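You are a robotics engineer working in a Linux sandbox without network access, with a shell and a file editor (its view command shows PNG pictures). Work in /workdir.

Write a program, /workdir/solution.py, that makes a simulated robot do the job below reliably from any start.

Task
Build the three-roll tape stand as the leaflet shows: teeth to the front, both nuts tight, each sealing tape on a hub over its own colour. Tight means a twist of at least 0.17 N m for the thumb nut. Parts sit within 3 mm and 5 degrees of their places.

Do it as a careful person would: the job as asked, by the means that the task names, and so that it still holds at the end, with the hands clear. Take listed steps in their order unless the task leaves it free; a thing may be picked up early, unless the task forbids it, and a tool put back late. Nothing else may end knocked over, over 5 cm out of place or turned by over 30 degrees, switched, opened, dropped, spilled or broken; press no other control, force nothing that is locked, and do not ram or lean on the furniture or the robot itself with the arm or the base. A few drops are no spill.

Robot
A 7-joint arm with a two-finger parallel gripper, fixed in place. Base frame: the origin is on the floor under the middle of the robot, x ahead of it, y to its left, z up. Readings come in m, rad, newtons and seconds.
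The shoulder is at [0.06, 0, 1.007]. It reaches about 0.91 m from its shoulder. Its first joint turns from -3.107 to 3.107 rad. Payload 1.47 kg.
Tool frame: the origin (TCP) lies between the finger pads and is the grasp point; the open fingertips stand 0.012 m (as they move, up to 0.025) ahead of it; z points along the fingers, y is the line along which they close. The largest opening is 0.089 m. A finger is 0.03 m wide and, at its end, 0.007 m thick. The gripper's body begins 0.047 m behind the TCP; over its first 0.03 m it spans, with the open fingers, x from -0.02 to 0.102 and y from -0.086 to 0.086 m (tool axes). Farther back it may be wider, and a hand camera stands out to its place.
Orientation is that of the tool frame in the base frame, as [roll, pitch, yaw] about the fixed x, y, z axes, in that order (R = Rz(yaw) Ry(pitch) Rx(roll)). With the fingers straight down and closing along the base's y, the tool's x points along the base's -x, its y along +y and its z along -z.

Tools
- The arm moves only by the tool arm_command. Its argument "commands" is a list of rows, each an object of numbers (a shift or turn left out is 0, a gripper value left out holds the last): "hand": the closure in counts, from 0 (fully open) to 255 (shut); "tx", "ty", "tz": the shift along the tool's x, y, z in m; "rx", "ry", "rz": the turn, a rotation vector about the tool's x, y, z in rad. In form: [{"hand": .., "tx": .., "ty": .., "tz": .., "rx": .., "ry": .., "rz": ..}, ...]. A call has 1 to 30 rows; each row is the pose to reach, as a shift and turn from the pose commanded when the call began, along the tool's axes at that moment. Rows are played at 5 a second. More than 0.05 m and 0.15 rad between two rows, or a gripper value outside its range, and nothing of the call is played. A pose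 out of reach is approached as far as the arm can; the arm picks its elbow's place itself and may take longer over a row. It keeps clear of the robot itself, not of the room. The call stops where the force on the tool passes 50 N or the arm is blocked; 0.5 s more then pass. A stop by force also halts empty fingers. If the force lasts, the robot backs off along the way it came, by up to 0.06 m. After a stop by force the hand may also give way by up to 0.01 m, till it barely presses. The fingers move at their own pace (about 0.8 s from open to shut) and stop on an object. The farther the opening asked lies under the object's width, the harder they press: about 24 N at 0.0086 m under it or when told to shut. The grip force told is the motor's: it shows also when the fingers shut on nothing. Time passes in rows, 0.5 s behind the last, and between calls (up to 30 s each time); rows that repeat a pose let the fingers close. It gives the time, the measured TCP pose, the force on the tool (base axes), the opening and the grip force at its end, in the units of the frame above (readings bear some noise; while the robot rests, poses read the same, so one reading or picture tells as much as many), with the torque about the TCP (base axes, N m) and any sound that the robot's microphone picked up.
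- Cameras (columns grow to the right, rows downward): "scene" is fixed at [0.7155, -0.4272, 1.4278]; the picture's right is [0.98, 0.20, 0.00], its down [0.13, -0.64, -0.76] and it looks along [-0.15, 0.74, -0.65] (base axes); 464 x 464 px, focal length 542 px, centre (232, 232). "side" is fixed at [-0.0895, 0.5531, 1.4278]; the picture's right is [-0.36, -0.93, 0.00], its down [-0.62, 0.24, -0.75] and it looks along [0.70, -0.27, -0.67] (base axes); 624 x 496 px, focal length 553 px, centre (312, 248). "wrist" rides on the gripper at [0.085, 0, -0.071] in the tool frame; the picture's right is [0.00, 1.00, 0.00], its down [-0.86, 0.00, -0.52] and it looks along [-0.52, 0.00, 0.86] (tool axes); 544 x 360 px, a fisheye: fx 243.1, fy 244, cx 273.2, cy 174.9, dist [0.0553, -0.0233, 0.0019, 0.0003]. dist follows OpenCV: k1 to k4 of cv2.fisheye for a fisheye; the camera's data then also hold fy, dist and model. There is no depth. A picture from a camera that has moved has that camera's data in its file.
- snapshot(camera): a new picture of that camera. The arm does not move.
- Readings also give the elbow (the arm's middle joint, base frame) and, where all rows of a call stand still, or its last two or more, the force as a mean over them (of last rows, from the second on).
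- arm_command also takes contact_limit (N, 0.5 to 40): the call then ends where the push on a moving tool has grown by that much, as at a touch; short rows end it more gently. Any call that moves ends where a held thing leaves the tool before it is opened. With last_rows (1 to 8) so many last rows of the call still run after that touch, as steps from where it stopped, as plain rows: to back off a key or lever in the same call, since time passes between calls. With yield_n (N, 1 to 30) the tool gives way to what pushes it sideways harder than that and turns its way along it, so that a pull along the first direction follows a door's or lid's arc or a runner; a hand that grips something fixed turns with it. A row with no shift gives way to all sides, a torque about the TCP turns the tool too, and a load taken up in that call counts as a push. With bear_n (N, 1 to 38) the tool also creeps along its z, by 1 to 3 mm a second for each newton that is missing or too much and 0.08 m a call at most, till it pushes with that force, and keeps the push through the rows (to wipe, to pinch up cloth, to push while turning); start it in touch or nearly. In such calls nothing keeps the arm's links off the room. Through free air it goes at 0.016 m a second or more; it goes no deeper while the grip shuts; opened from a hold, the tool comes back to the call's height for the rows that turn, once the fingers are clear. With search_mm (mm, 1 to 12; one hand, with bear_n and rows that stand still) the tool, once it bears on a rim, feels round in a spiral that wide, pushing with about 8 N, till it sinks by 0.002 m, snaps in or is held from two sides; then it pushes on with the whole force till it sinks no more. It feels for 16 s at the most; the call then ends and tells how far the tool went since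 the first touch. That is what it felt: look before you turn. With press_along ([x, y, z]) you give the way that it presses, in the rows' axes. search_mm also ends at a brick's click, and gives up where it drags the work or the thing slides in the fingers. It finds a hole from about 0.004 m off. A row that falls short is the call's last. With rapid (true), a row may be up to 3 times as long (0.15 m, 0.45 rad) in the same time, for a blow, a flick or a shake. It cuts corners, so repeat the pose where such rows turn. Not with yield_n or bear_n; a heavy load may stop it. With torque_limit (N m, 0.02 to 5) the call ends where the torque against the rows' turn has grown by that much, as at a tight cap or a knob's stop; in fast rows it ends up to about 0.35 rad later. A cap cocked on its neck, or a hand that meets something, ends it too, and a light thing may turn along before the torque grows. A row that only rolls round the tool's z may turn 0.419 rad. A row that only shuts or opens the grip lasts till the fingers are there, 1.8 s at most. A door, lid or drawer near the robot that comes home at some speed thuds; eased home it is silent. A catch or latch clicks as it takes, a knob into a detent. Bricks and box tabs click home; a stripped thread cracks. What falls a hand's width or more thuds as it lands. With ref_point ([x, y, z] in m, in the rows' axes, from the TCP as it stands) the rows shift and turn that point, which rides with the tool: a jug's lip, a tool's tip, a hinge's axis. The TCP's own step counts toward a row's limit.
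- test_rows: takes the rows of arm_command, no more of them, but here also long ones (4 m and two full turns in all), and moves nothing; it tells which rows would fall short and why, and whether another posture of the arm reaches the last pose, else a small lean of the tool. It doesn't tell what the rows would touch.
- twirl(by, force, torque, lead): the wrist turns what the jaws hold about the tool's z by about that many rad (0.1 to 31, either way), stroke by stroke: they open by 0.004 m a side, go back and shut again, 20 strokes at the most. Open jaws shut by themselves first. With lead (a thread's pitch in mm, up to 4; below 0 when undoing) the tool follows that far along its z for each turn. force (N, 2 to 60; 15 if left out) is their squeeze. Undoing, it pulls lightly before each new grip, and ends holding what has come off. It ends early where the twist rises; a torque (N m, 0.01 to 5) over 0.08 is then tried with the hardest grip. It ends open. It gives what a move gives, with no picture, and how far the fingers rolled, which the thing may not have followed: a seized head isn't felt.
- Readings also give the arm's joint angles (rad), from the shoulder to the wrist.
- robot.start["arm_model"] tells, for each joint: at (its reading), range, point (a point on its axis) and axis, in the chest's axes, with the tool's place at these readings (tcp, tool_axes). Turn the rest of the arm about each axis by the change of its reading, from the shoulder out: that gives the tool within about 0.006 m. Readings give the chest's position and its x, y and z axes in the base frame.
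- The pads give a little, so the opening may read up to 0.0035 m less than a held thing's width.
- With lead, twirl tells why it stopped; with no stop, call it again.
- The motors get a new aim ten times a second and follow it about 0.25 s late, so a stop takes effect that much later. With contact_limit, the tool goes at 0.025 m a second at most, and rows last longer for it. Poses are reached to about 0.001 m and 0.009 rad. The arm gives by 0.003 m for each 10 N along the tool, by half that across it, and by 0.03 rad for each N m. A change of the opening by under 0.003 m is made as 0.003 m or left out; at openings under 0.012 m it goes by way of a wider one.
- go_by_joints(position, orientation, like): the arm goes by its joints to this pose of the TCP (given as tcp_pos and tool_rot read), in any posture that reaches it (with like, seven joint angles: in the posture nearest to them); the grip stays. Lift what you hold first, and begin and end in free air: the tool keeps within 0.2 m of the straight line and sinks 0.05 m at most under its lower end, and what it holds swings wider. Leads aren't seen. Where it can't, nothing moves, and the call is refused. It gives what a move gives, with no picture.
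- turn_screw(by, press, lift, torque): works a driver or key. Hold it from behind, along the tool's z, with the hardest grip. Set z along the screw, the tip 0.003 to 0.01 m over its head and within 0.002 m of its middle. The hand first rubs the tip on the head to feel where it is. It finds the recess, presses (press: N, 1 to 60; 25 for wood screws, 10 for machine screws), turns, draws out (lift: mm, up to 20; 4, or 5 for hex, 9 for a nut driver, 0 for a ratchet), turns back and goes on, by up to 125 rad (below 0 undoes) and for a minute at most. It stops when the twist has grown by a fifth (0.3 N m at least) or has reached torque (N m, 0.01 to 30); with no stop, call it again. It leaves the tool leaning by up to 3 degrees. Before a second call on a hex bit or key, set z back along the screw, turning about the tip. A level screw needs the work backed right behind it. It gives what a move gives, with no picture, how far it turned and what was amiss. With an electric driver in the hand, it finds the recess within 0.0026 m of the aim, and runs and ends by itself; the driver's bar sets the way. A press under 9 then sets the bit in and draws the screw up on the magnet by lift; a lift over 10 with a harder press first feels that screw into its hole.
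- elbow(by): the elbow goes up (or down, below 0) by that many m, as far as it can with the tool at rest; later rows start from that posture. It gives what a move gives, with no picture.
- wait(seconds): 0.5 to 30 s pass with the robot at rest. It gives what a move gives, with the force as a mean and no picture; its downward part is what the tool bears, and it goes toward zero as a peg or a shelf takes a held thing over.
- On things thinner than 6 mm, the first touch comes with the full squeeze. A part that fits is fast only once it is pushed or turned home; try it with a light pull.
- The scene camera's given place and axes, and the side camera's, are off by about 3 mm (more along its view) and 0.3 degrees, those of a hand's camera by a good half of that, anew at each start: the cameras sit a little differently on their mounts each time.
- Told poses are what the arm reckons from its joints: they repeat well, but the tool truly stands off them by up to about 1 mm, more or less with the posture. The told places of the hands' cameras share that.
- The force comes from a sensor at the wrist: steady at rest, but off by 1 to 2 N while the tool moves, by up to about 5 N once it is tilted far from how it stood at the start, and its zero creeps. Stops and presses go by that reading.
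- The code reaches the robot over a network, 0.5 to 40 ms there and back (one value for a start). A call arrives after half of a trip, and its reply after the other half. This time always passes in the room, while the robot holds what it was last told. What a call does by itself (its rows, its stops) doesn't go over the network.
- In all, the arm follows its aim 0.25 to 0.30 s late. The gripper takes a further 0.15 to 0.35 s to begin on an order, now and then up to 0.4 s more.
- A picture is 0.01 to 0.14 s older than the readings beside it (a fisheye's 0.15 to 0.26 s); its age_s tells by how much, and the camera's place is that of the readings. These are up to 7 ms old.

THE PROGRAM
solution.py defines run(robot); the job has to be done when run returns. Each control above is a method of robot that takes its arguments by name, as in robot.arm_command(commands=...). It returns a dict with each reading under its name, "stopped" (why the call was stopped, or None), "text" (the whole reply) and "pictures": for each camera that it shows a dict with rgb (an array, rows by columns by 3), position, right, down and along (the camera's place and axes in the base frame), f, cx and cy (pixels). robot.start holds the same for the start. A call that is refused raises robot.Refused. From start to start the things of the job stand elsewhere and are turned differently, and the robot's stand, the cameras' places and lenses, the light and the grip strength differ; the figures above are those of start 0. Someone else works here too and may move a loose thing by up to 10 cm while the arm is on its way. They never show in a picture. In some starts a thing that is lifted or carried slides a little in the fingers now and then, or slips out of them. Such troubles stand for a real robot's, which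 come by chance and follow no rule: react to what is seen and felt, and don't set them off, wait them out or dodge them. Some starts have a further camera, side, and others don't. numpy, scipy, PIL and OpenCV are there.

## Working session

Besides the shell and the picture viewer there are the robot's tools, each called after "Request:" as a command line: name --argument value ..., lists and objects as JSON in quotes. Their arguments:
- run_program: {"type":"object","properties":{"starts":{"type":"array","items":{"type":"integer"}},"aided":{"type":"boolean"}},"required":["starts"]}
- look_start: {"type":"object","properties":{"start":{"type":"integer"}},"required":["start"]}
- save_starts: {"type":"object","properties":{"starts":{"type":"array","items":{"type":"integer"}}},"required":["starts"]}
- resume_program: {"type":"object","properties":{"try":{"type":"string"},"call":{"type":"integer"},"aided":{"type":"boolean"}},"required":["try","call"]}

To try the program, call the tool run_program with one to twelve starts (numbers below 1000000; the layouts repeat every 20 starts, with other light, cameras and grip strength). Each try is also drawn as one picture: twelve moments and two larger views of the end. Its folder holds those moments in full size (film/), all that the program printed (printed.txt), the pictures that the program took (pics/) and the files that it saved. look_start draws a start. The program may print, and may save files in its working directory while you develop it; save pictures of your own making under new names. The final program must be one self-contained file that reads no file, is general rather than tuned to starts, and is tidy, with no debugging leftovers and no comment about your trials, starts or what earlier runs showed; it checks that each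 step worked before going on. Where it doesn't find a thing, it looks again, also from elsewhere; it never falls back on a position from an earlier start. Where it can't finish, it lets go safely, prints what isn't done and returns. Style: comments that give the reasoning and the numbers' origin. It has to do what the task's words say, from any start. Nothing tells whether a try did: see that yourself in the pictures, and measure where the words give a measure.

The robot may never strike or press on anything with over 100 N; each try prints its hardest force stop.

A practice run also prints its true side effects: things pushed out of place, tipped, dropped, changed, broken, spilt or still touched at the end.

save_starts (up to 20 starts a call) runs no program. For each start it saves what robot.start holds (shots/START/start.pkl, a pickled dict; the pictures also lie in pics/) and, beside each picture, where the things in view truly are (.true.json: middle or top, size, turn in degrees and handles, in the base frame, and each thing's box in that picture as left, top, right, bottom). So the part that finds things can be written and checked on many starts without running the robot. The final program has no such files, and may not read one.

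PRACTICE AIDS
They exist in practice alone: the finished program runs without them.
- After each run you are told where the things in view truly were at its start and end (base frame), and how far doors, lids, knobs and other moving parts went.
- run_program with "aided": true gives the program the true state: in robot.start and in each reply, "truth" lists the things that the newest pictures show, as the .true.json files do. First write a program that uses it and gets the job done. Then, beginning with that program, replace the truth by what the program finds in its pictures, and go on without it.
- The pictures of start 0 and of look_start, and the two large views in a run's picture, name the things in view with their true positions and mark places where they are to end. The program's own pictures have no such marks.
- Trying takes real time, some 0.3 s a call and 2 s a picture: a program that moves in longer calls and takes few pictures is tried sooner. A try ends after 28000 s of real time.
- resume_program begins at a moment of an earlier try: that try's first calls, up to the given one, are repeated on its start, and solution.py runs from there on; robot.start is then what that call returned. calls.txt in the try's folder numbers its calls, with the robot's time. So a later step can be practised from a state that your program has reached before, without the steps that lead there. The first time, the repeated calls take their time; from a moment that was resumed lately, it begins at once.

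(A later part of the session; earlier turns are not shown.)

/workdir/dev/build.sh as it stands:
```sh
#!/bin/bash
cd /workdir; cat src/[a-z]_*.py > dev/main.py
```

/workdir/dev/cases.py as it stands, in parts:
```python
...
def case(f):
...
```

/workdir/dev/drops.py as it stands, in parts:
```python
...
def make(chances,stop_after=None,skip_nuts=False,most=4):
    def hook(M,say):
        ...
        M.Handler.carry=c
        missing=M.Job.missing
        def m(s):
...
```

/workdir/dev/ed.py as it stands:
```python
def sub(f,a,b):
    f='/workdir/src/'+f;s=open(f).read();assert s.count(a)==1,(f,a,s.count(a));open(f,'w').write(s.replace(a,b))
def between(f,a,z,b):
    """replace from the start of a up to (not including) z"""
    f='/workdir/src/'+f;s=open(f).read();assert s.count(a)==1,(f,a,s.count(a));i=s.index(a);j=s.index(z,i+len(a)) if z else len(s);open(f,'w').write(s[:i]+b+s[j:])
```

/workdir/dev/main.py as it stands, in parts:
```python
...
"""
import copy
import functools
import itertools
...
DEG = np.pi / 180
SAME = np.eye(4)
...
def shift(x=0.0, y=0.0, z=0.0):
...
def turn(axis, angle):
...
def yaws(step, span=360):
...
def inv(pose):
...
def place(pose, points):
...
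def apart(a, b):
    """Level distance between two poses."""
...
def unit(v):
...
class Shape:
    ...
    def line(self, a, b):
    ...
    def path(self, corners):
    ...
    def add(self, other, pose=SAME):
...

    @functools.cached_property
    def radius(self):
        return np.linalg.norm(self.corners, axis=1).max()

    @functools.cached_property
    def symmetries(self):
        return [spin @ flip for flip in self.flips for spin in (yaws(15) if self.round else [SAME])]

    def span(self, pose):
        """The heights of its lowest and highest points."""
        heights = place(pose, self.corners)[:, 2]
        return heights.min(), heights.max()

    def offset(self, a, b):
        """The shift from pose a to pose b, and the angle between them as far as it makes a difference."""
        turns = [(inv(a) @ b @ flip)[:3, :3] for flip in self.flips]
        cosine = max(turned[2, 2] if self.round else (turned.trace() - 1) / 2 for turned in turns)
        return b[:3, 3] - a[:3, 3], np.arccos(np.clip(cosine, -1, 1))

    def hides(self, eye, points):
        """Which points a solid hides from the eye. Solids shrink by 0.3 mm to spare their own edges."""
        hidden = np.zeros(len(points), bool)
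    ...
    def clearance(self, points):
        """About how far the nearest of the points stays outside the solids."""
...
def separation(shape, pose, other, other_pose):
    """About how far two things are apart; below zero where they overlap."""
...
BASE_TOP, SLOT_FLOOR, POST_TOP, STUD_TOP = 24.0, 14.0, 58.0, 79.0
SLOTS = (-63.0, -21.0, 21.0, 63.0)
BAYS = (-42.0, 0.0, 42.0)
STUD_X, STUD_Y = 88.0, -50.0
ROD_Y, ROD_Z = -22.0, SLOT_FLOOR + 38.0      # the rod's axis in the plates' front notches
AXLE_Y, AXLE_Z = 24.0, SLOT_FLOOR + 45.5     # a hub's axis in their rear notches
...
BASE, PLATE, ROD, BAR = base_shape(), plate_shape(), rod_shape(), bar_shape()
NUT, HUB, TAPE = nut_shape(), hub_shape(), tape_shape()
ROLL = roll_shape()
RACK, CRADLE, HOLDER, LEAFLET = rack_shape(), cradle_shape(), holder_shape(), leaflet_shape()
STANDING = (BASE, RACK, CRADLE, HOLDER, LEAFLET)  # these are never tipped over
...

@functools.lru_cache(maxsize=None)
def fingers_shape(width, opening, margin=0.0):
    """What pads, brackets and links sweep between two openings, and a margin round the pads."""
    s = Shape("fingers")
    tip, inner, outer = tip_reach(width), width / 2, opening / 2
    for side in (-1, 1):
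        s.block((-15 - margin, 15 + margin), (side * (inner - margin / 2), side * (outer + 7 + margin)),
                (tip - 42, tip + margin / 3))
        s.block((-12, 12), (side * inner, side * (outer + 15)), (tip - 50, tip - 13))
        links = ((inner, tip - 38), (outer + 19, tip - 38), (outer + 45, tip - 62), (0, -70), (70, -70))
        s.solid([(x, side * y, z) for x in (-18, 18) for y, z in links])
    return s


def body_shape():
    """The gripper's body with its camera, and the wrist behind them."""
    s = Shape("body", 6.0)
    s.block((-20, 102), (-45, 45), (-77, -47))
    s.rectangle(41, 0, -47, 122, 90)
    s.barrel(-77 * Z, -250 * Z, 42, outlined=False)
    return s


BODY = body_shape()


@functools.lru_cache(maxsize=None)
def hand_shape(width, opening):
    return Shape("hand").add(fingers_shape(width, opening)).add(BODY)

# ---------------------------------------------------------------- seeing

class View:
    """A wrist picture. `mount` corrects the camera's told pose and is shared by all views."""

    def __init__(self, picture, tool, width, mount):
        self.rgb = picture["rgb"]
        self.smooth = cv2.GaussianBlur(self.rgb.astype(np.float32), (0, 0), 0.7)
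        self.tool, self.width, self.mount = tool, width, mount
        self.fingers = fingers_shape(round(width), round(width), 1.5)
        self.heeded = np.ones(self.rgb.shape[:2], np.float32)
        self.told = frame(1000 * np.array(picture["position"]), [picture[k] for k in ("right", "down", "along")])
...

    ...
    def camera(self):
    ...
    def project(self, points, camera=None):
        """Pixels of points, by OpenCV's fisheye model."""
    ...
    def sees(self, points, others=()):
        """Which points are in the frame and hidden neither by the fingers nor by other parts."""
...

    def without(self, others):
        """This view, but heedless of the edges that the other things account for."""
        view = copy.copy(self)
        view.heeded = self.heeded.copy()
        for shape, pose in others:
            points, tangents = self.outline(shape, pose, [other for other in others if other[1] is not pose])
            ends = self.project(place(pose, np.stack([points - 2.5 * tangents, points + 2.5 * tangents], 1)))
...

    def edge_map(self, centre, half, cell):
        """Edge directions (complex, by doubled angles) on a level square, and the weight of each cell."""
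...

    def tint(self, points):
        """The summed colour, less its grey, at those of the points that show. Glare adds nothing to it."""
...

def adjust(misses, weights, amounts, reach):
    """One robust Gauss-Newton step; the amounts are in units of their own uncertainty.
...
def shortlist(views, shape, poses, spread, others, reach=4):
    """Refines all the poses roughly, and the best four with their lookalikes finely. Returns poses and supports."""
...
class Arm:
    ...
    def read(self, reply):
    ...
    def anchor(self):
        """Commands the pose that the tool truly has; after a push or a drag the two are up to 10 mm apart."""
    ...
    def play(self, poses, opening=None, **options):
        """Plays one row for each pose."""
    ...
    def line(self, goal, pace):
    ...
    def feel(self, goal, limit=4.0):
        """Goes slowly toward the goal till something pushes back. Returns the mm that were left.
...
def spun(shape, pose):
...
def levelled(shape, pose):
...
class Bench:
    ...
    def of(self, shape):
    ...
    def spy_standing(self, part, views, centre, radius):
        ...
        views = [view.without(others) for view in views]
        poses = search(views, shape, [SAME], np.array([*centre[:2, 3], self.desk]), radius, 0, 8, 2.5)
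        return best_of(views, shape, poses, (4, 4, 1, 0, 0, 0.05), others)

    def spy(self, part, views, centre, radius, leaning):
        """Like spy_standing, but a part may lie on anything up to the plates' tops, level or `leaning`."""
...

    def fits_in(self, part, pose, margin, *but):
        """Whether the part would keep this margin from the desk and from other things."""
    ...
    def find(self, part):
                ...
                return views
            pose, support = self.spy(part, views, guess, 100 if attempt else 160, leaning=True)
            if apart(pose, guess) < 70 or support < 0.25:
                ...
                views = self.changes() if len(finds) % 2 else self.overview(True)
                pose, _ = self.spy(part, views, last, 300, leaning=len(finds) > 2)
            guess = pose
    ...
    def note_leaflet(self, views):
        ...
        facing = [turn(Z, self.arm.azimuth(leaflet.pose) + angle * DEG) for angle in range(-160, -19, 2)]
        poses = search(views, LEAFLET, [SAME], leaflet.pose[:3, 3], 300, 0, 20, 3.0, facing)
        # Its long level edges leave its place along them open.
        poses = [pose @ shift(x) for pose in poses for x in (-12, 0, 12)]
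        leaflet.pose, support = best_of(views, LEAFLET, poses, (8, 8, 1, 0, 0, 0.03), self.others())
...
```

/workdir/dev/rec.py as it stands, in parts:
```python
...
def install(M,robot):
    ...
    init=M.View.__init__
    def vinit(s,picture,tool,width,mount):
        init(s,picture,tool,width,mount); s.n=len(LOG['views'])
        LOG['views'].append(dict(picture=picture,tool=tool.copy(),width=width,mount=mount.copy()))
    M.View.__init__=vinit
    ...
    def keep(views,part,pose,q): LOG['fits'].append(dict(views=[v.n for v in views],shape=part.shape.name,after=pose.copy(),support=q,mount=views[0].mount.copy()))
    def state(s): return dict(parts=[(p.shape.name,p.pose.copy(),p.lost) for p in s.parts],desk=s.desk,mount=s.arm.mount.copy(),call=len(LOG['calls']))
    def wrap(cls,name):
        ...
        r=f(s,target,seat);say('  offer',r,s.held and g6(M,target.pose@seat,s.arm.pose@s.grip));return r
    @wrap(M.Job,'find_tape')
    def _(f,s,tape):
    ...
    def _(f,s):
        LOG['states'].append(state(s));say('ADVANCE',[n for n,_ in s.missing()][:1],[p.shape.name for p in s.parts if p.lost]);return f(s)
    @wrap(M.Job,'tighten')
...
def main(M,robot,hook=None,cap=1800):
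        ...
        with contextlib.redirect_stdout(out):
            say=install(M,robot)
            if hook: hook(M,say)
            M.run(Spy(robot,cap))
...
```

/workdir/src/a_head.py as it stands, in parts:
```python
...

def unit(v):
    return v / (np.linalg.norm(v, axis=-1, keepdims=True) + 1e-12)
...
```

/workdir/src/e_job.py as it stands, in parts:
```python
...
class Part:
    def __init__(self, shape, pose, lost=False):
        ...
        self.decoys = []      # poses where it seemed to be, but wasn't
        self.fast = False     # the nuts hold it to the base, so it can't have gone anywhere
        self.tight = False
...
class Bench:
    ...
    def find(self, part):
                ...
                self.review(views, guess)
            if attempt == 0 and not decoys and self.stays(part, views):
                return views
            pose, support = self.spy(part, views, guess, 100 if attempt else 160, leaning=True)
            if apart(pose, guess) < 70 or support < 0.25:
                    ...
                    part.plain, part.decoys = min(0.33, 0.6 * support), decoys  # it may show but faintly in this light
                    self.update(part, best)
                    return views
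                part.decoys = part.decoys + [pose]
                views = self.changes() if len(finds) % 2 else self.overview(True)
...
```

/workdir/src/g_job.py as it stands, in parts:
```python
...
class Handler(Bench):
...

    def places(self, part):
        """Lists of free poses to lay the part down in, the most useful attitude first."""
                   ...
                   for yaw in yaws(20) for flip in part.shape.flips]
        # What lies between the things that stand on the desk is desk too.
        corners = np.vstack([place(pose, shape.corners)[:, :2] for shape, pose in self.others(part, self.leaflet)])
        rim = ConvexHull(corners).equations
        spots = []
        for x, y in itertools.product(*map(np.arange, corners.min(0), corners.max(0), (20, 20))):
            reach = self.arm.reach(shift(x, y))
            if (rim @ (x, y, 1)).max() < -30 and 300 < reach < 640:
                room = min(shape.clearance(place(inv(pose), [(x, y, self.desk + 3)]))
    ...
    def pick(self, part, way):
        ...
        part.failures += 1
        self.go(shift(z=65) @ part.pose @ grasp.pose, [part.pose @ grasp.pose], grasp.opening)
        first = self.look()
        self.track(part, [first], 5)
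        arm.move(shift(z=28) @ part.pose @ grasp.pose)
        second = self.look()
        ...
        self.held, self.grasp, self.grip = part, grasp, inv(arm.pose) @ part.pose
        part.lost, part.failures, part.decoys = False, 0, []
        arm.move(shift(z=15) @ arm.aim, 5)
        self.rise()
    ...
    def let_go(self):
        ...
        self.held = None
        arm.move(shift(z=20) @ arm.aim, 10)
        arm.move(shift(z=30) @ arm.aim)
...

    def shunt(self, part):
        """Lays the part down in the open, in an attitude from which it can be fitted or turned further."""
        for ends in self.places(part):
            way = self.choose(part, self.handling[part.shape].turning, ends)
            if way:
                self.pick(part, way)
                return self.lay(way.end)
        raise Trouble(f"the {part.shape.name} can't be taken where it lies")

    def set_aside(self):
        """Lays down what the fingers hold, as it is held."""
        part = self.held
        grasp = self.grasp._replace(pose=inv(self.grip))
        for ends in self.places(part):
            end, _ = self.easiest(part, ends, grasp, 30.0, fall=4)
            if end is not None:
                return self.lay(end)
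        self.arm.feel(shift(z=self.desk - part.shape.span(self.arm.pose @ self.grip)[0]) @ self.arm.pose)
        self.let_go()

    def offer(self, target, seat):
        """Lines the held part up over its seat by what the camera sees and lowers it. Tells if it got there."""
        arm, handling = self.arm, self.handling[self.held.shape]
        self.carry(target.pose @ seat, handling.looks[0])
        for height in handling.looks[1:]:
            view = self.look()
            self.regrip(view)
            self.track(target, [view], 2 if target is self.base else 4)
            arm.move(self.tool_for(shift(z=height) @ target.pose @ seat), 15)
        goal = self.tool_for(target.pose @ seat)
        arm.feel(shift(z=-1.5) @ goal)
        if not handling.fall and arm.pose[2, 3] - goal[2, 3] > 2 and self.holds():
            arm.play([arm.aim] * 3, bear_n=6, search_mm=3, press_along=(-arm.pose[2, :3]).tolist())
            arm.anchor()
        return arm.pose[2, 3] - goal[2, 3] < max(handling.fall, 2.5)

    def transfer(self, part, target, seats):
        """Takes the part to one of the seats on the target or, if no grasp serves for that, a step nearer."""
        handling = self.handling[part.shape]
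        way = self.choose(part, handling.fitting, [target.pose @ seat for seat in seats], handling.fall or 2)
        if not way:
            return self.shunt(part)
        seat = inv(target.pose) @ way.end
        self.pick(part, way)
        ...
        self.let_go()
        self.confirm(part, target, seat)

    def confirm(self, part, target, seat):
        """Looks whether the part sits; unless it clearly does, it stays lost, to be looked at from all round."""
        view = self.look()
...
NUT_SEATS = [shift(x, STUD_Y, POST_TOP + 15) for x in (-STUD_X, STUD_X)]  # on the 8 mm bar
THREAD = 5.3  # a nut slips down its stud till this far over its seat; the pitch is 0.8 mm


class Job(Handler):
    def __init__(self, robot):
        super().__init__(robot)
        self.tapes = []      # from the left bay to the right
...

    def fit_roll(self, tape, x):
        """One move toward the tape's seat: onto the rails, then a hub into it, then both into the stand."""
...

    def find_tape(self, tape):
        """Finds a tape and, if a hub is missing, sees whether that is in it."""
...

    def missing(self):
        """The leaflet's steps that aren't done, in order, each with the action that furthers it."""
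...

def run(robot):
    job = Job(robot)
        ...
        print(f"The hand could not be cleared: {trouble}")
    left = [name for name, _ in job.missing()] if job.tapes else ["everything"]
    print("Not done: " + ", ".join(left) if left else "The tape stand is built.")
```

```bash
cd /workdir/dev && python - <<'E'
from ed import *
between('c_vision.py','    def edge_map(self','    def tint(self','''    @functools.cached_property
    def edges(self):
        """Each pixel's edge direction, as a complex number with the angle doubled; 0 to 1 in size."""
        tone = np.log(self.smooth.clip(0) + 25)
        dx, dy = (cv2.Sobel(tone, cv2.CV_32F, *order, scale=0.125) for order in ((1, 0), (0, 1)))
        edges = -((dx + 1j * dy) ** 2).sum(2) / ((dx * dx + dy * dy).sum(2) + 0.06 ** 2) * self.heeded
        return cv2.GaussianBlur(np.dstack([edges.real, edges.imag]), (0, 0), 1.5)

    def votes(self, points, directions):
        """Which points show; and how well the picture agrees with an edge through them in each direction."""
        seen = self.sees(points)
        column, row = self.project(points[seen]).round().astype(int).T
        rays = unit(place(inv(self.camera), points[seen])).astype(np.float32)
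        ways = (directions @ self.camera[:3, :3]).astype(np.float32)
        # How the directions run in the picture; the lens is taken to keep angles, as it nearly does.
        bend = (rays[:, 0] + 1j * rays[:, 1]) / (1 + rays[:, 2])
        runs = ways[:, :1] + 1j * ways[:, 1:2] - bend * (ways @ rays.T + ways[:, 2:])
        edges = self.edges[row, column].view(np.complex64)[:, 0]
        return seen, (edges * runs.conj() ** 2).real / (abs(runs) ** 2 + 0.05)

''')
between('c_vision.py','@functools.lru_cache(maxsize=None)\ndef leans','def adjust(','''@functools.lru_cache(maxsize=None)
def leans(shape):
    """The ways a shape can lie or lean, so far apart that some corner's height differs by 9 mm."""
    kept, profiles = [], np.full((1, len(shape.corners)), np.inf)
    grid = itertools.product(range(0, 181 // len(shape.flips), 2), [0] if shape.round else range(0, 360, 2))
    for lean in [*shape.lies, *(turn(Y, tilt * DEG) @ turn(Z, spin * DEG) for tilt, spin in grid)]:
        heights = (shape.corners - shape.corners.mean(0)) @ lean[2, :3]
        if np.ptp(heights) < 100 and abs(profiles - heights).max(1).min() > min(9, shape.radius / 4):
            kept.append(lean)
            profiles = np.vstack([profiles, heights])
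    return kept


# Directions in space, about 25 degrees apart; the first eight are level.
DIRECTIONS = np.array([place(turn(Z, yaw * DEG) @ turn(Y, -slope * DEG), X)
                       for slope, step, span in ((0, 22.5, 180), (28, 30, 360), (58, 45, 360), (90, 1, 1))
                       for yaw in np.arange(0, span, step)])


def evidence(views, points, directions):
    """How well the views agree on an edge through each point in each direction.

    Near views count most. The strongest vote is halved, since alone it may stem from anywhere along its ray.
    """
    total, most = np.zeros((2, len(directions), len(points)), np.float32)
    weights = np.full(len(points), 1e-9)
    for view in views:
        seen, votes = view.votes(points, directions)
        weight = 1 / ((points[seen] - view.camera[:3, 3]) ** 2).sum(1)
        total[:, seen] += weight * votes
        most[:, seen] = np.maximum(most[:, seen], weight * votes)
        weights[seen] += weight
    return (total - most / 2) / weights


def search(views, shape, lies, centre, radius, rise, cell, spins=None):
    """Yields poses of a shape, the likeliest first. It lies in one of the ways given, up to `rise` over `centre`.

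    The evidence for edges is gathered in a grid of cubic cells. For each lie and spin, that along
    the edges which show from above is then summed for all places at once.
    """
    size = int(shape.radius / cell) + 2
    half, storeys = int(radius / cell) + size, int(rise / cell) + 1
    side = 2 * half + 1
    directions = DIRECTIONS if rise else DIRECTIONS[:8]
    templates = []
    for lie in lies:
        lie = shift(z=-shape.span(lie)[0]) @ lie
        outline, tangents = shape.outline(place(inv(lie), 1e5 * Z))
        upright = shape.round and abs(lie[2, 2]) > 0.999
        for spin in spins or ([SAME] if upright else yaws(min(2.2 * cell / shape.radius / DEG, 20))):
            rest = spin @ lie
            x, y, z = np.round(place(rest, outline) / cell).astype(int).T
            agree = abs(tangents @ rest[:3, :3].T @ directions.T)
            entries = np.column_stack([agree.argmax(1), (z * side + y + size) * side + x + size])
            templates.append((rest, np.unique(entries[agree.max(1) > 0.9], axis=0)))
    used = np.unique(np.concatenate([entries[:, 1] for _, entries in templates]) // side ** 2)
    level = cell * np.array([(x, y, 0) for y in range(-half, half + 1) for x in range(-half, half + 1)])
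    grid = np.zeros((len(directions), used.max() + storeys + 1, side * side), np.int16)
    for layer in np.unique(used[:, None] + np.arange(storeys)):
        grid[:, layer] = np.round(60 * evidence(views, centre + level + cell * layer * Z, directions))
    grid = grid.reshape(len(directions), -1)
    found = []
    for rest, entries in templates:
        score = np.zeros(storeys * side * side, np.int16)
        for direction, offset in entries.tolist():
            score += grid[direction, offset:offset + len(score)]
        score = score.reshape(storeys, side, side)[:, :-2 * size, :-2 * size]
        best = score.max(0)
        peaks = np.argwhere(best == cv2.dilate(best, np.ones((7, 7))))
        for y, x in peaks[np.argsort(-best[tuple(peaks.T)])[:300 // len(templates) + 3]]:
            step = cell * np.array([x + size - half, y + size - half, score[:, y, x].argmax()])
            found.append((best[y, x] / np.sqrt(len(entries)), shift(*centre + step) @ rest))
    return (pose for _, pose in sorted(found, key=lambda entry: -entry[0])[:3000])


def distinct(shape, poses, count):
    """The first so many of the poses that differ by 10 mm or 20 degrees."""
    kept = []
    for pose in poses:
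        offsets = (shape.offset(pose, other) for other in kept)
        if not any(np.linalg.norm(step) < 10 and angle < 20 * DEG for step, angle in offsets):
            kept.append(pose)
        if len(kept) == count:
            break
    return kept


''')
sub('c_vision.py','''    def without(self, others):
        """This view, but heedless of the edges that the other things account for."""
        view = copy.copy(self)
        view.heeded = self.heeded.copy()
        for shape''','''    def heeding(self, weights):
        return View(self.picture, self.tool, self.width, self.mount, weights)

    def without(self, others):
        """This view, but heedless of the edges that the other things account for."""
        view = self.heeding(self.heeded.copy())
        for shape''')
sub('c_vision.py','''        view = copy.copy(self)
        view.heeded = cv2.dilate(changed, np.ones((9, 9))).clip(0.01)
        return view
''','''        return self.heeding(cv2.dilate(changed, np.ones((9, 9))).clip(0.01))
''')
sub('c_vision.py','''    def __init__(self, picture, tool, width, mount):
        self.rgb = picture["rgb"]
''','''    def __init__(self, picture, tool, width, mount, heeded=None):
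        self.picture, self.rgb = picture, picture["rgb"]
''')
sub('c_vision.py','self.heeded = np.ones(self.rgb.shape[:2], np.float32)','self.heeded = np.ones(self.rgb.shape[:2], np.float32) if heeded is None else heeded')
sub('a_head.py','import copy\n','')
sub('e_job.py','''radius, 0, 8, 2.5)
        return best_of(views, shape, poses, (4''','''radius, 0, 2.5)
        return best_of(views, shape, distinct(shape, poses, 8), (4''')
sub('e_job.py','''300, 0, 20, 3.0, facing)''','''300, 0, 3.0, facing)''')
sub('e_job.py','''for pose in poses for x in (-12, 0, 12)]''','''for pose in distinct(LEAFLET, poses, 20) for x in (-12, 0, 12)]''')
between('e_job.py','    def spy(self','    def fits_in(','''    def spy(self, part, views, centre, radius):
        """Like spy_standing, but a part may lie or lean on anything up to the plates' tops."""
        if part.shape in STANDING:
            return self.spy_standing(part, views, centre, radius)
        shape, others = part.shape, self.others(part)
        views = [view.without(others) for view in views]
        cell = np.clip(shape.radius / 6, 3, 4)
        poses = search(views, shape, leans(shape), np.array([*centre[:2, 3], self.desk]), radius, 68, cell)
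        # What seems afloat may rest on another lost part, so the very likeliest of those are tried too.
        poses = (pose for rank, pose in enumerate(poses) if self.credit(part, pose, 9) > (0 if rank < 30 else 0.9))
        fits = []
        for pose, support in shortlist(views, shape, [part.pose, *distinct(shape, poses, 25)],
                                       (4, 4, 4, 0.1, 0.1, 0.1), others, 7):
            # A free fit is often 10 degrees off, and with its two more freedoms it scores a little too well.
            level, borne = refine(views, shape, levelled(shape, pose), (2, 2, 2, 0, 0, 0.05), others)
            fits += [(level, borne * self.credit(part, level, 3)),
                     (pose, 0.87 * support * self.credit(part, pose, 4, leaning=True))]
        pose, support = max(fits, key=lambda fit: fit[1])
        return spun(shape, pose), support

''')
sub('e_job.py',"100 if attempt else 160, leaning=True)","100 if attempt else 160)")
sub('e_job.py',"last, 300, leaning=len(finds) > 2)","last, 300)")
s=open('rec.py').read()
s=s.replace("""    def vinit(s,picture,tool,width,mount):
        init(s,picture,tool,width,mount); s.n=len(LOG['views'])
""","""    def vinit(s,picture,tool,width,mount,heeded=None):
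        init(s,picture,tool,width,mount,heeded)
        if heeded is not None: s.n=[i for i,d in enumerate(LOG['views']) if d['picture'] is picture][0];return
        s.n=len(LOG['views'])
""")
open('rec.py','w').write(s)
E
cp main.py main_old.py; sh build.sh
cat > t14.py <<'E'
from cases import *
import time
for f in sorted(glob.glob('cases/*.pkl'))[int(sys.argv[1])::2]:
    if len(sys.argv)>2 and not any(k in f for k in sys.argv[2:]): continue
    j,part,V,c=case(f);sh=part.shape;t=time.time();mid=sh.corners.mean(0)
    p,q=j.spy(part,V,c['centre'],c['radius'])
    print(f[6:-4],sh.name,'%.2f (%.2f)'%(q,c['q']),'err %.0f mm %.0f deg'%(np.linalg.norm(place(p,mid)-place(c['true'],mid)),sh.offset(p,c['true'])[1]/DEG),'%.0fs'%(time.time()-t),flush=True)
E
(timeout 570 python t14.py 0 > /tmp/a.txt 2>&1 & timeout 570 python t14.py 1 > /tmp/b.txt 2>&1; wait); sort /tmp/a.txt /tmp/b.txt | cut -c1-170
```

```text
022_start28_13 cheek plate 0.58 (0.66) err 0 mm 0 deg 19s
022_start28_6 cheek plate 0.55 (0.63) err 0 mm 0 deg 18s
022_start30_6 guide rod 0.49 (0.56) err 0 mm 0 deg 5s
023_start40_7 cheek plate 0.67 (0.67) err 0 mm 0 deg 33s
023_start41_8 cheek plate 0.54 (0.62) err 0 mm 0 deg 31s
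023_start42_6 cheek plate 0.65 (0.64) err 0 mm 0 deg 31s
023_start43_7 cheek plate 0.58 (0.58) err 0 mm 0 deg 33s
023_start43_9 guide rod 0.41 (0.41) err 2 mm 1 deg 6s
023_start45_10 cheek plate 0.66 (0.66) err 0 mm 0 deg 33s
023_start46_6 cheek plate 0.56 (0.65) err 0 mm 0 deg 33s
023_start47_6 cheek plate 0.60 (0.61) err 1 mm 2 deg 33s
023_start48_7 cheek plate 0.38 (0.62) err 345 mm 67 deg 32s
023_start49_6 cheek plate 0.59 (0.59) err 0 mm 0 deg 31s
023_start49_7 cheek plate 0.53 (0.56) err 34 mm 180 deg 30s
023_start49_8 cheek plate 0.37 (0.61) err 223 mm 96 deg 27s
```

```bash
cd /workdir/dev && cat > t15.py <<'E'
"""survey regression: the logged searches for standing things against where the run finally had them"""
from sim import *
import time
runs=sorted(d.split('/')[-2] for d in glob.glob('/workdir/runs/02[1-9]*/log.pkl'));seen=set();R=[]
for r in runs[::-1]:
    if int(r.split('start')[1])%20 not in seen: seen.add(int(r.split('start')[1])%20);R.append(r)
for run in R[int(sys.argv[1])::2]:
    L=load(run);st=L['states'][0];out=[];t=time.time();n=int(run.split('start')[1])
    for k,c in enumerate(L['spies']):
        if c['call']>st['call']: break
        j,part,V,c=spy_case(L,k,n);p,q=j.spy_standing(part,V,c['centre'],c['radius'])
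        e=min((np.linalg.norm(part.shape.offset(p,P)[0]),part.shape.offset(p,P)[1]/DEG) for nm,P,_ in st['parts'] if nm==part.shape.name)
        out.append('%s %.2f'%(part.shape.name[:4],q)+(' ERR %.0f %.0f'%e if e[0]>6 or e[1]>4 else ''))
    j=job_from(L,st,n);old=j.leaflet;j.parts=[p for p in j.parts if p.shape not in (LEAFLET,NUT)];j.leaflet=None;j.note_leaflet(V)
    print(run[4:],*out,'leaflet',old and j.leaflet and round(apart(old.pose,j.leaflet.pose)),bool(old),bool(j.leaflet),'%.0fs'%(time.time()-t),flush=True)
E
python - <<'E'
from cases import *
j,part,V,c=case('cases/023_start49_8.pkl');P=c['true']
print(j.credit(part,P,4,True),[(s.name,round(separation(PLATE,P,s,p),1)) for s,p in j.others(part) if separation(PLATE,P,s,p)<5],PLATE.span(P)[0]-j.desk)
print([(p.pose[:3,3].round(),p.pose[2,:3],p.lost) for p in j.of(PLATE)])
E
(timeout 560 python t15.py 0 > /tmp/a.txt 2>&1 & timeout 560 python t15.py 1 > /tmp/b.txt 2>&1; wait); sort /tmp/a.txt /tmp/b.txt | cut -c1-170
```

```text
1.0 [('plate rack', np.float64(-6.7)), ('cheek plate', np.float64(4.9))] 4.941465161556721
[(array([476., 502., 735.]), array([ 0.95, -0.  ,  0.3 ]), np.False_), (array([382., 619., 736.]), array([0., 0., 1.]), np.False_), (array([410., 596., 736.]), array([0., 0., 1.]), np.True_), (array([411., 596., 737.]), array([-0.23,  0.  ,  0.97]), np.False_)]
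                      ~~~~~~~~^^^^^^^^^^^
               ~~~~~~~~^^^^^^^
           ~~~~~~~~~~^^^
    c=L['spies'][k];j=job_from(L,c,start);part=j.parts[c['index']] if c['index'] is not None else Part(SH[c['shape']],c['pose'])
    j,part,V,c=spy_case(L,k,n);p,q=j.spy_standing(part,V,c['centre'],c['radius'])
    j.base=j.of(BASE)[0];j.leaflet=(j.of(LEAFLET)+[None])[0];j.holder=(j.of(HOLDER)+[None])[0];j.desk=state['desk'];j.arm.mount[:]=state['mount']
  File "/workdir/dev/sim.py", line 11, in job_from
  File "/workdir/dev/sim.py", line 16, in spy_case
  File "/workdir/dev/t15.py", line 11, in <module>
IndexError: list index out of range
Traceback (most recent call last):
start32 base 0.73 plat 0.51 rest 0.60 roll 0.71 thum 0.59 thum 0.58 leaflet 0 True True 91s
start34 base 0.68 plat 0.50 rest 0.55 roll 0.65 thum 0.61 thum 0.59 leaflet 0 True True 93s
start40 base 0.61 plat 0.50 rest 0.52 roll 0.60 thum 0.56 thum 0.55 leaflet 0 True True 91s
start41 base 0.68 plat 0.59 rest 0.59 roll 0.70 thum 0.62 thum 0.56 leaflet 0 True True 92s
start42 base 0.67 plat 0.52 rest 0.53 roll 0.64 thum 0.61 thum 0.60 leaflet 0 True True 95s
start43 base 0.68 plat 0.41 rest 0.49 roll 0.63 thum 0.47 thum 0.46 leaflet 0 True True 94s
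start44 base 0.68 plat 0.56 rest 0.59 roll 0.70 thum 0.62 thum 0.58 leaflet 0 True True 91s
start45 base 0.73 plat 0.62 rest 0.62 roll 0.74 thum 0.63 thum 0.63 leaflet 0 True True 92s
start46 base 0.63 plat 0.46 rest 0.47 roll 0.59 thum 0.54 thum 0.51 leaflet 0 True True 96s
start47 base 0.71 plat 0.57 rest 0.63 roll 0.74 thum 0.65 thum 0.61 leaflet 0 True True 96s
start48 base 0.70 plat 0.56 rest 0.60 roll 0.69 thum 0.64 thum 0.64 leaflet 0 True True 92s
start49 base 0.65 plat 0.56 rest 0.59 roll 0.69 thum 0.63 thum 0.60 leaflet 0 True True 91s
```

```bash
cd /workdir/dev && cat > t16.py <<'E'
from cases import *
j,part,V,c=case(sys.argv[1]);P=c['true'];sh=part.shape;others=j.others(part);W=[v.without(others) for v in V];mid=sh.corners.mean(0)
print(P[:3,3],c['centre'][:3,3])
poses=search(W,sh,leans(sh),np.array([*c['centre'][:2,3],j.desk]),c['radius'],68,4.0)
poses=distinct(sh,(p for r,p in enumerate(poses) if j.credit(part,p,9)>(0 if r<30 else .9)),40)
for i,p in enumerate(poses):
    d=np.linalg.norm(place(p,mid)-place(P,mid))
    if d<25 or i<5:
        f=refine(W,sh,p,(4,4,4,.1,.1,.1),others,(7,4,2.5));print(i,p[:3,3].round(),p[2,:3],'d %.0f a %.0f'%(d,sh.offset(p,P)[1]/DEG),'-> %.2f d %.0f a %.0f'%(f[1],np.linalg.norm(place(f[0],mid)-place(P,mid)),sh.offset(f[0],P)[1]/DEG))
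E
python t16.py cases/023_start49_8.pkl; python multi.py 3 400 023_start49:24,25,26:425,585,760:80
```

```text
[441.39 571.96 738.52] [410.31 596.32 735.99]
0 [554. 756. 817.] [ 0.88  0.09 -0.47] d 231 a 129 -> 0.53 d 235 a 131
1 [570. 752. 814.] [ 0.88 -0.25 -0.41] d 240 a 95 -> 0.52 d 242 a 97
2 [250. 528. 837.] [-0.78  0.08 -0.62] d 215 a 165 -> 0.59 d 213 a 162
3 [254. 508. 829.] [-0.78  0.08 -0.62] d 217 a 165 -> 0.58 d 215 a 158
4 [522. 756. 828.] [-0.9  -0.13 -0.41] d 222 a 152 -> 0.33 d 224 a 156
```

View /workdir/v/a.png

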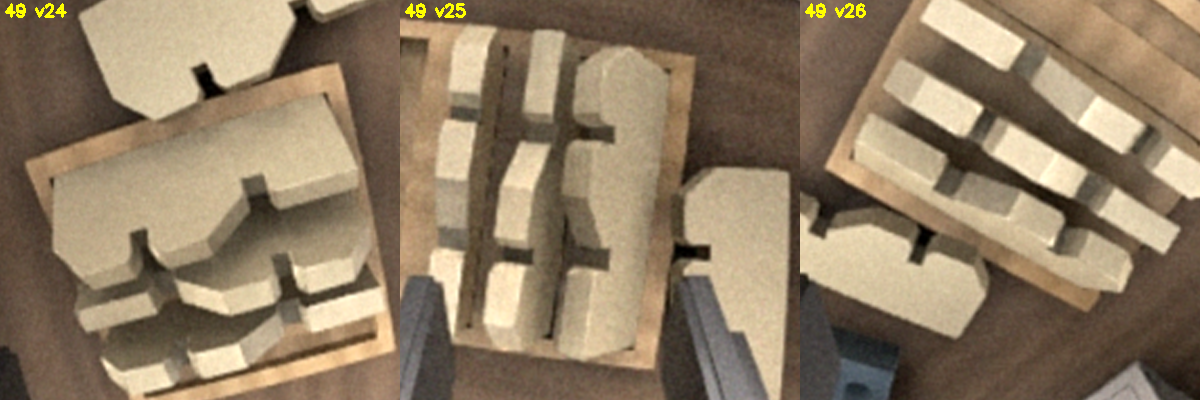

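```bash
cd /workdir/dev && cat > t17.py <<'E'
from cases import *
import main as M,time
def make(mode):
  def evidence(views, points, directions):
    total, most = np.zeros((2, len(directions), len(points)), np.float32)
    weights = np.full(len(points), 1e-9);count=np.zeros(len(points))
    for view in views:
        seen, votes = view.votes(points, directions)
        weight = 1 / ((points[seen] - view.camera[:3, 3]) ** 2).sum(1) if 'w' in mode else 1
        total[:, seen] += weight * votes
        most[:, seen] = np.maximum(most[:, seen], weight * votes)
        weights[seen] += weight;count[seen]+=1
    k=.5 if 'h' in mode else 1 if 'f' in mode else 0
    return (total - most*k) / weights*(count/len(views) if 'c' in mode else np.minimum(count/2,1)**2)
  return evidence
for f in sorted(glob.glob('cases/*.pkl'))[int(sys.argv[1])::2]:
    if not any(k in f for k in ('41_8','43_7','46_6','49_7','49_8','30_6','43_9','28_13')): continue
    j,part,V,c=case(f);P=c['true'];sh=part.shape;others=j.others(part);W=[v.without(others) for v in V];mid=sh.corners.mean(0);out=[]
    for mode in sys.argv[2:]:
        M.evidence=make(mode)
        poses=search(W,sh,leans(sh),np.array([*c['centre'][:2,3],j.desk]),160,68,4.0)
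        poses=distinct(sh,(p for r,p in enumerate(poses) if j.credit(part,p,9)>(0 if r<30 else .9)),60)
        d=[min(np.linalg.norm(place(p@a,mid)-place(P,mid))+sh.offset(P,p@a)[1]*40 for a in sh.lookalikes) for p in poses]
        out.append(next((i for i,x in enumerate(d) if x<16),None))
    print(f[6:-4],out,flush=True)
E
(timeout 575 python t17.py 0 - w wh c whc f > /tmp/a.txt 2>&1 & timeout 575 python t17.py 1 - w wh c whc f > /tmp/b.txt 2>&1; wait); sort /tmp/a.txt /tmp/b.txt | cut -c1-170
```

```text
022_start28_13 [0, 0, 0, 0, 0, 0]
022_start30_6 [16, 15, 18, 15, 18, None]
023_start41_8 [23, 29, 7, 2, 0, 0]
023_start43_7 [0, 0, 0, 0, 0, 0]
023_start43_9 [0, 0, 0, 0, 1, 3]
023_start46_6 [0, 0, 0, 0, 0, 0]
023_start49_7 [4, 5, 23, 4, 33, None]
```

```bash
cd /workdir/dev && python - <<'E'
from ed import *
between('c_vision.py','def evidence(','def search(','''def evidence(views, points, directions, quorum):
    """How well the views agree on an edge through each point in each direction. Near views count most."""
    total = np.zeros((len(directions), len(points)), np.float32)
    weights, counts = np.full(len(points), 1e-9), np.zeros(len(points))
    for view in views:
        seen, votes = view.votes(points, directions)
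        weight = 1 / ((points[seen] - view.camera[:3, 3]) ** 2).sum(1)
        total[:, seen] += weight * votes
        weights[seen] += weight
        counts += seen
    return total / weights * np.minimum(counts / quorum, 1)


''')
sub('c_vision.py','''    directions = DIRECTIONS if rise else DIRECTIONS[:8]
''','''    # At an unknown height, one view can't tell a part from a chance likeness nearer or farther along its rays.
    directions, quorum = (DIRECTIONS, 3) if rise else (DIRECTIONS[:8], 1)
''')
sub('c_vision.py','layer * Z, directions))','layer * Z, directions, quorum))')
sub('e_job.py','''        # What seems afloat may''','''        poses = (pose for pose in poses if sum(view.in_frame(view.project(pose[:3, 3])) for view in views) > 1)
        # What seems afloat may''')
sub('e_job.py','distinct(shape, poses, 25)','distinct(shape, poses, 40)')
E
sh build.sh; (timeout 570 python t14.py 0 > /tmp/a.txt 2>&1 & timeout 570 python t14.py 1 > /tmp/b.txt 2>&1; wait); sort /tmp/a.txt /tmp/b.txt | cut -c1-170; python - <<'E'
from show import *
L=load('023_start45')
for i,c in enumerate(L['calls'][60:88]):
    if c[0]=='arm_command': print(60+i,len(c[1]['commands']),c[2]['ft_force'],c[2]['width'],c[2]['stopped'])
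E
```

```text
022_start28_13 cheek plate 0.58 (0.66) err 0 mm 0 deg 21s
022_start28_6 cheek plate 0.56 (0.63) err 0 mm 0 deg 21s
022_start30_6 guide rod 0.49 (0.56) err 0 mm 0 deg 6s
023_start40_7 cheek plate 0.67 (0.67) err 0 mm 0 deg 34s
023_start41_8 cheek plate 0.54 (0.62) err 0 mm 0 deg 32s
023_start42_6 cheek plate 0.65 (0.64) err 0 mm 0 deg 33s
023_start43_7 cheek plate 0.58 (0.58) err 0 mm 0 deg 32s
023_start43_9 guide rod 0.41 (0.41) err 2 mm 1 deg 7s
023_start45_10 cheek plate 0.66 (0.66) err 0 mm 0 deg 34s
023_start46_6 cheek plate 0.56 (0.65) err 0 mm 0 deg 31s
023_start47_6 cheek plate 0.61 (0.61) err 0 mm 0 deg 32s
023_start48_7 cheek plate 0.62 (0.62) err 0 mm 0 deg 33s
023_start49_6 cheek plate 0.59 (0.59) err 0 mm 0 deg 34s
023_start49_7 cheek plate 0.56 (0.56) err 0 mm 0 deg 32s
023_start49_8 cheek plate 0.53 (0.61) err 0 mm 0 deg 31s
61 2 [-0.4, -0.1, -0.1] 0.0887 None
66 2 [-0.3, -0.5, 0.2] 0.05 None
71 2 [-0.4, -0.1, 0.3] 0.0887 None
76 3 [-0.1, 0.3, -0.1] 0.0347 None
79 4 [-0.5, 0.2, -0.2] 0.0347 None
80 7 [-0.7, 0.0, -0.1] 0.0347 None
81 1 [1.9, 0.4, 0.1] 0.0292 None
82 9 [1.0, -0.4, -0.3] 0.0357 None
84 1 [-0.1, 0.2, 0.0] 0.0445 None
85 4 [-0.7, 0.3, 0.2] 0.034 None
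```

```bash
cd /workdir/dev && python - <<'E'
from ed import *
sub('e_job.py','''        self.fast = False ''','''        self.strayed = False  # it was found off its place, so it may be in the way
        self.fast = False ''')
sub('e_job.py','''            if attempt == 0 and not decoys and self.stays(part, views):
                return views
''','''            if attempt == 0 and (part.shape in STANDING or self.credit(part, last, 4)) and self.stays(part, views):
                return views
''')
sub('e_job.py','''                    self.update(part, best)
''','''                    self.update(part, best)
                    part.strayed = True
''')
sub('a_head.py','''def unit(v):''','''def backed(tool, distance):
    """The tool so far back up the steepest way that slides the pads along what is between them."""
    return shift(*distance * unit(Z - tool[2, 1] * tool[:3, 1])) @ tool


def unit(v):''')
sub('g_job.py','self.go(shift(z=65) @ part.pose @ grasp.pose, [part','self.go(backed(part.pose @ grasp.pose, 65), [part')
sub('g_job.py','arm.move(shift(z=28) @ part.pose @ grasp.pose)','arm.move(backed(part.pose @ grasp.pose, 28))')
sub('g_job.py','arm.move(shift(z=15) @ arm.aim, 5)','arm.move(backed(arm.aim, 15), 5)')
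sub('g_job.py','arm.move(shift(z=20) @ arm.aim, 10)','arm.move(backed(arm.aim, 20), 10)')
sub('g_job.py','''        # What lies between the things that stand on the desk is desk too.
        corners = np.vstack([place(pose, shape.corners)[:, :2] for shape, pose in self.others(part, self.leaflet)])
        rim = ConvexHull(corners).equations
        spots = []
        for x, y in itertools.product(*map(np.arange, corners.min(0), corners.max(0), (20, 20))):
            reach = self.arm.reach(shift(x, y))
            if (rim @ (x, y, 1)).max() < -30''','''        kit, spots = self.kit(), []
        for x, y in itertools.product(*map(np.arange, kit.min_bound, kit.max_bound, (20, 20))):
            reach = self.arm.reach(shift(x, y))
            if (kit.equations @ (x, y, 1)).max() < -30''')
sub('g_job.py','''    def places(self, part):''','''    def kit(self):
        """The outline round the base and the holders. What lies between them is sure to be desk."""
        things = [part for part in self.parts if part.shape in STANDING and part is not self.leaflet]
        return ConvexHull(np.vstack([place(part.pose, part.shape.corners)[:, :2] for part in things]))

    def places(self, part):''')
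between('g_job.py','    def shunt(self','    def set_aside(','''    def shunt(self, part):
        """Lays the part down in the open, in an attitude from which it can be fitted or turned further."""
        for ends in self.places(part):
            way = self.choose(part, self.handling[part.shape].turning, ends)
            if way:
                self.pick(part, way)
                self.lay(way.end)
                return True
        return False

    def rake(self, part):
        """Draws a part that no grasp can take out into the open, with shut fingertips that bear on it."""
        arm, shape, others, kit = self.arm, part.shape, self.others(part), self.kit()
        middle, flat = place(part.pose, shape.corners.mean(0)), levelled(shape, part.pose)
        flat = shift(z=self.desk - shape.span(flat)[0]) @ flat
        column = middle + np.outer(np.arange(60, -1, -1), Z)
        top = next((point for point in column if shape.clearance(place(inv(part.pose), [point])) < 1), middle)
        tips = pinch(0, SAME, 0, 0, (15, 0), 0)

        def gaps(pose):
            return np.array([separation(shape, pose, other, at) for other, at in others])

        least, paths = gaps(part.pose).clip(max=0) - 2, []
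        for yaw in yaws(20):
            steps = []
            for length in range(15, 121, 15):
                steps.append(shift(*length * yaw[:3, 0]))
                if (gaps(steps[-1] @ part.pose) < least).any():
                    break
                outside = max((kit.equations @ (*place(steps[-1], middle)[:2], 1)).max(), 0)
                cost = length / 8 + outside / 3 - min(gaps(steps[-1] @ flat).min(), 30)
                paths.append((cost + 10 * part.failures * self.dice.random(), list(steps)))
        for _, steps in sorted(paths, key=lambda path: path[0]):
            poses = [shift(*top) @ yaw for yaw in yaws(30)]
            poses = [pose for pose in poses if all(self.room(step @ pose @ tips.pose, tips, part) > 1 for step in steps)]
            start, _ = self.easiest(part, poses, tips, 10.0)
            if start is not None:
                break
        else:
            return False
        self.go(shift(z=20) @ start @ tips.pose, [start @ tips.pose, steps[-1] @ start @ tips.pose], 0)
        part.lost, part.failures = True, part.failures + 1
        arm.feel(shift(z=-5) @ start @ tips.pose, 3)
        arm.play(arm.line(steps[-1] @ arm.aim, 4.1), bear_n=5)
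        arm.anchor()
        arm.move(shift(z=30) @ arm.aim)
        part.pose = steps[-1] @ flat
        return True

''')
between('g_job.py','    def transfer(self','        seat = inv(target','''    def bring(self, parts, target, seats):
        """Takes one of the parts to one of the seats on the target or, if no grasp serves for that, a step nearer."""
        for group in ([part for part in parts if part.strayed], parts):
            for move in (lambda part: self.transfer(part, target, seats), self.shunt, self.rake):
                if any(map(move, group)):
                    return
        for part in parts:
            part.lost = True  # a fresh look may show more room
        raise Trouble(f"the {parts[0].shape.name} can't be taken where it lies")

    def transfer(self, part, target, seats):
        handling = self.handling[part.shape]
        way = seats and self.choose(part, handling.fitting, [target.pose @ seat for seat in seats], handling.fall or 2)
        if not way:
            return False
''')
sub('g_job.py','''        self.confirm(part, target, seat)

    def confirm''','''        self.confirm(part, target, seat)
        return True

    def confirm''')
between('g_job.py','    def fit_roll(','    def find_tape(','''    def fit_roll(self, tape, seat):
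        """One move toward the tape's seat: onto the rails, then a hub into it, then both into the stand."""
        if tape.shape is ROLL:
            return self.bring([tape], self.base, [seat] if tape.pose[2, 2] > 0.9 else [])
        if abs(tape.pose[2, 2]) < 0.995 or abs(tape.pose[2, 3] - self.desk - 37) > 3:
            return self.bring([tape], self.holder, [])
        tape.pose = spot(tape.pose)
        hubs = sorted(self.of(HUB), key=lambda hub: apart(hub.pose, tape.pose))
        for hub in hubs:
            if hub.lost:
                self.find(hub)
        if not any(sits(HUB, hub.pose, tape.pose) for hub in hubs):
            self.bring(hubs, tape, yaws(20))
        for hub in hubs:
            if not hub.lost and sits(HUB, hub.pose, tape.pose):
                self.parts.remove(hub)
                tape.shape = ROLL

''')
between('g_job.py','    def missing(self','def run(robot)','''    def progress(self):
        """The leaflet's steps that aren't done, in order; and the parts that are in their seats."""
        steps, seated = [], []

        def fit(shape, seats):
            free = [part for part in self.of(shape) if part not in seated]
            self.bring(free, self.base, seats)

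        rod_seats = [shift(0, ROD_Y, ROD_Z) @ yaw @ TIPPED for yaw in yaws(180)]
        for shape, seats in [*((PLATE, [shift(x, 0, SLOT_FLOOR)]) for x in SLOTS),
                             (ROD, rod_seats), (BAR, [shift(0, STUD_Y, POST_TOP)])]:
            seated.append(self.sitting(shape, seats[0]))
            if not seated[-1]:
                steps.append(Step(f"fitting a {shape.name}", self.of(shape), functools.partial(fit, shape, seats)))
        for seat in NUT_SEATS:
            nut, height = self.on_stud(seat)
            seated.append(nut)
            if not nut:
                seats = [shift(z=THREAD) @ seat @ yaw for yaw in yaws(30)]
                steps.append(Step("fitting a thumb nut", self.of(NUT), functools.partial(fit, NUT, seats)))
            elif not nut.tight or height > 2.5:
                steps.append(Step("tightening a thumb nut", [], functools.partial(self.tighten, nut, seat)))
        for tape, seat in zip(self.tapes, ROLL_SEATS):
            if tape is self.sitting(ROLL, seat):
                seated.append(tape)
            else:
                steps.append(Step("fitting a roll of tape", [tape], functools.partial(self.fit_roll, tape, seat)))
        return steps, seated

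    def advance(self):
        """Makes one move toward the finished stand. Returns False once there is none left."""
        if self.holds():
            self.set_aside()
        # A hub may be hidden under its tape, so it is searched for only once that is on the rails.
        lost = next((part for part in self.parts if part.lost and part.shape is not HUB), None)
        steps, seated = self.progress()
        if lost in self.tapes:
            self.find_tape(lost)
        elif lost:
            self.find(lost)
        elif steps:
            self.inspected = False
            litter = [part for part in self.riders(self.base) if part not in seated + steps[0].parts]
            if not self.draw_base() and not any(map(self.shunt, litter)):
                steps[0].action()
        elif self.inspected:
            return False
        else:
            self.inspect()
        return True

    def build(self):
        self.match_colours(*self.survey())
        troubles = 0
        for _ in range(150):  # 18 moves if all goes well
            try:
                if not self.advance():
                    return
            except (Trouble, self.arm.robot.Refused) as trouble:
                print(f"Trying again: {trouble}")
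                troubles += 1
                if troubles > 25:
                    break


''')
sub('g_job.py','left = [name for name, _ in job.missing()]','left = [step.name for step in job.progress()[0]]')
sub('g_job.py','''the pitch is 0.8 mm
''','''the pitch is 0.8 mm
# The flange goes to the right, with the tape and flange together centred in the bay.
ROLL_SEATS = [shift(x - 0.75, AXLE_Y, AXLE_Z) @ TIPPED for x in BAYS]

Step = namedtuple("Step", "name parts action")
''')
sub('g_job.py','part.lost, part.failures, part.decoys = False, 0, []','part.lost, part.failures, part.decoys = False, 0, []')
s=open('rec.py').read()
s=s.replace("[n for n,_ in s.missing()][:1]","[x.name for x in s.progress()[0]][:1]")
s=s.replace("def state(s): return dict(parts=[(p.shape.name,p.pose.copy(),p.lost) for p in s.parts],","def state(s): return dict(parts=[(p.shape.name,p.pose.copy(),p.lost) for p in s.parts],more=[{k:v for k,v in vars(p).items() if k not in('shape','pose','lost')} for p in s.parts],tapes=[s.parts.index(t) for t in s.tapes],held=s.held is not None,")
s=s.replace('''    @wrap(M.Job,'find_tape')''','''    @wrap(M.Handler,'rake')
    def _(f,s,part):
        b=part.pose;r=f(s,part);say('RAKE',part.shape.name,r,b[:3,3].round(),(part.pose-b)[:3,3].round(),[(c[2]['ft_force'],c[2]['stopped']) for c in LOG['calls'][-6:] if 'bear_n' in c[1]]);return r
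    @wrap(M.Job,'find_tape')''')
s=s.replace("            say=install(M,robot)\n","            say=install(M,robot);LOG['start']={k:v for k,v in robot.start.items() if k!='pictures'}\n")
open('rec.py','w').write(s)
s=open('drops.py').read()
s=s[:s.index("        missing=M.Job.missing")]+'''        progress=M.Job.progress
        def m(s):
            L,S=progress(s)
            if skip_nuts: L=[x for x in L if 'nut' not in x.name]
            if stop_after: L=[x for x in L if any(n in x.name for n in stop_after)]
            return L,S
        M.Job.progress=m
    return hook
def resumed(runs,then=None,moves=150):
    """Takes the job's state from the log of the try that is being resumed."""
    import glob,pickle,rec
    def hook(M,say):
        init=M.Job.__init__;found={}
        def i(s,robot):
            now=robot.start
            for f in [f for r in runs for f in glob.glob(f'/workdir/runs/{r}*/log.pkl')]:
                L=pickle.load(open(f,'rb'))
                k=[n for n,c in enumerate(L['calls']) if abs(c[2].get('t',-9)-now['t'])<40 and np.allclose(c[2]['tcp_pos'],now['tcp_pos'],atol=4e-4)]
                S=[st for st in L['states'] if any(0<=st['call']-n-1<=2 for n in k)]
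                if S: break
            st=S[0];n=int(f.split('start')[1].split('/')[0].split('_')[0]);say('resuming',f,st['call'])
            first=L.get('start') or pickle.load(open(f'/workdir/shots/{n%20}/start.pkl','rb'))
            robot.start=dict(first);init(s,robot);s.arm.read(now);rec.LOG['start']={k:v for k,v in first.items() if k!='pictures'}
            SH={x.name:x for x in vars(M).values() if isinstance(x,M.Shape)}
            s.parts=[M.Part(SH[a],p.copy(),l) for a,p,l in st['parts']]
            for p,d in zip(s.parts,st.get('more',[])): vars(p).update(d)
            if 'more' not in st:
                for p in s.parts: p.strayed=p.shape is M.PLATE and abs(p.pose[2,2])<.99
            s.base=s.of(M.BASE)[0];s.leaflet=(s.of(M.LEAFLET)+[None])[0];s.holder=s.of(M.HOLDER)[0];s.desk=st['desk'];s.arm.mount[:]=st['mount']
            s.tapes=[s.parts[k] for k in st['tapes']] if 'tapes' in st else s.of(M.TAPE)
            s.panorama=[M.View(d['picture'],d['tool'],d['width'],s.arm.mount) for d in L['views'][:3]]
        M.Job.__init__=i
        M.Job.survey=lambda s:(0,0);M.Job.match_colours=lambda s,a,b:None
        adv=M.Job.advance;count=[0]
        def a(s):
            count[0]+=1;return count[0]<=moves and adv(s)
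        M.Job.advance=a
        if then: then(M,say)
    return hook
'''
open('drops.py','w').write(s)
E
sh build.sh; cat > ../solution.py <<'E'
import sys
sys.path.insert(0,'/workdir/dev')
import rec,main,drops
def run(robot): rec.main(main,robot,drops.resumed(['023'],drops.make({},stop_after=('plate',)),moves=4),cap=900)
E
cat > t18.py <<'E'
from sim import *
import time
for s,call in ((42,142),(45,250),(47,164),(48,228),(49,129)):
    L=load(f'023_start{s}');st=[x for x in L['states'] if x['call']>=call][0];j=job_from(L,st,s);print(s,st['call'],L['calls'][st['call']-1][0],L['calls'][st['call']-2][2]['t'])
    part=[p for p in j.of(PLATE) if abs(p.pose[2,0])>.8][0]
    class Stop(Exception):pass
    def go(goal,then,o): print('  ',goal[:3,3],(then[1]-then[0])[:3,3]);raise Stop
    j.go=go;t=time.time()
    try: print(j.rake(part))
    except Stop: print('   %.0fs'%(time.time()-t))
E
python t18.py; sed -n '140,146p' ../runs/023_start42/calls.txt | cut -c1-150; grep -n "^14[0-3]" ../runs/023_start42/calls.txt | cut -c1-100
```

```text
42 142 snapshot 225.0
   [357.75 600.57 799.08] [-22.5   38.97   0.  ]
   0s
45 250 snapshot 379.4
   [513.91 445.28 785.9 ] [45.  0.  0.]
   0s
47 164 snapshot 268.6
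   [332.38 396.78 801.7 ] [ 7.5  12.99  0.  ]
   0s
48 228 snapshot 348.8
False
49 129 snapshot 219.8
   [461.63 517.98 793.64] [ -60.   -103.92    0.  ]
   0s
140 223.9 s arm_command
141 225.0 s wait
142 225.0 s snapshot
143 231.3 s wait
144 232.7 s wait
145 234.1 s wait
146 235.5 s wait
140:140 223.9 s arm_command
141:141 225.0 s wait
142:142 225.0 s snapshot
143:143 231.3 s wait
```

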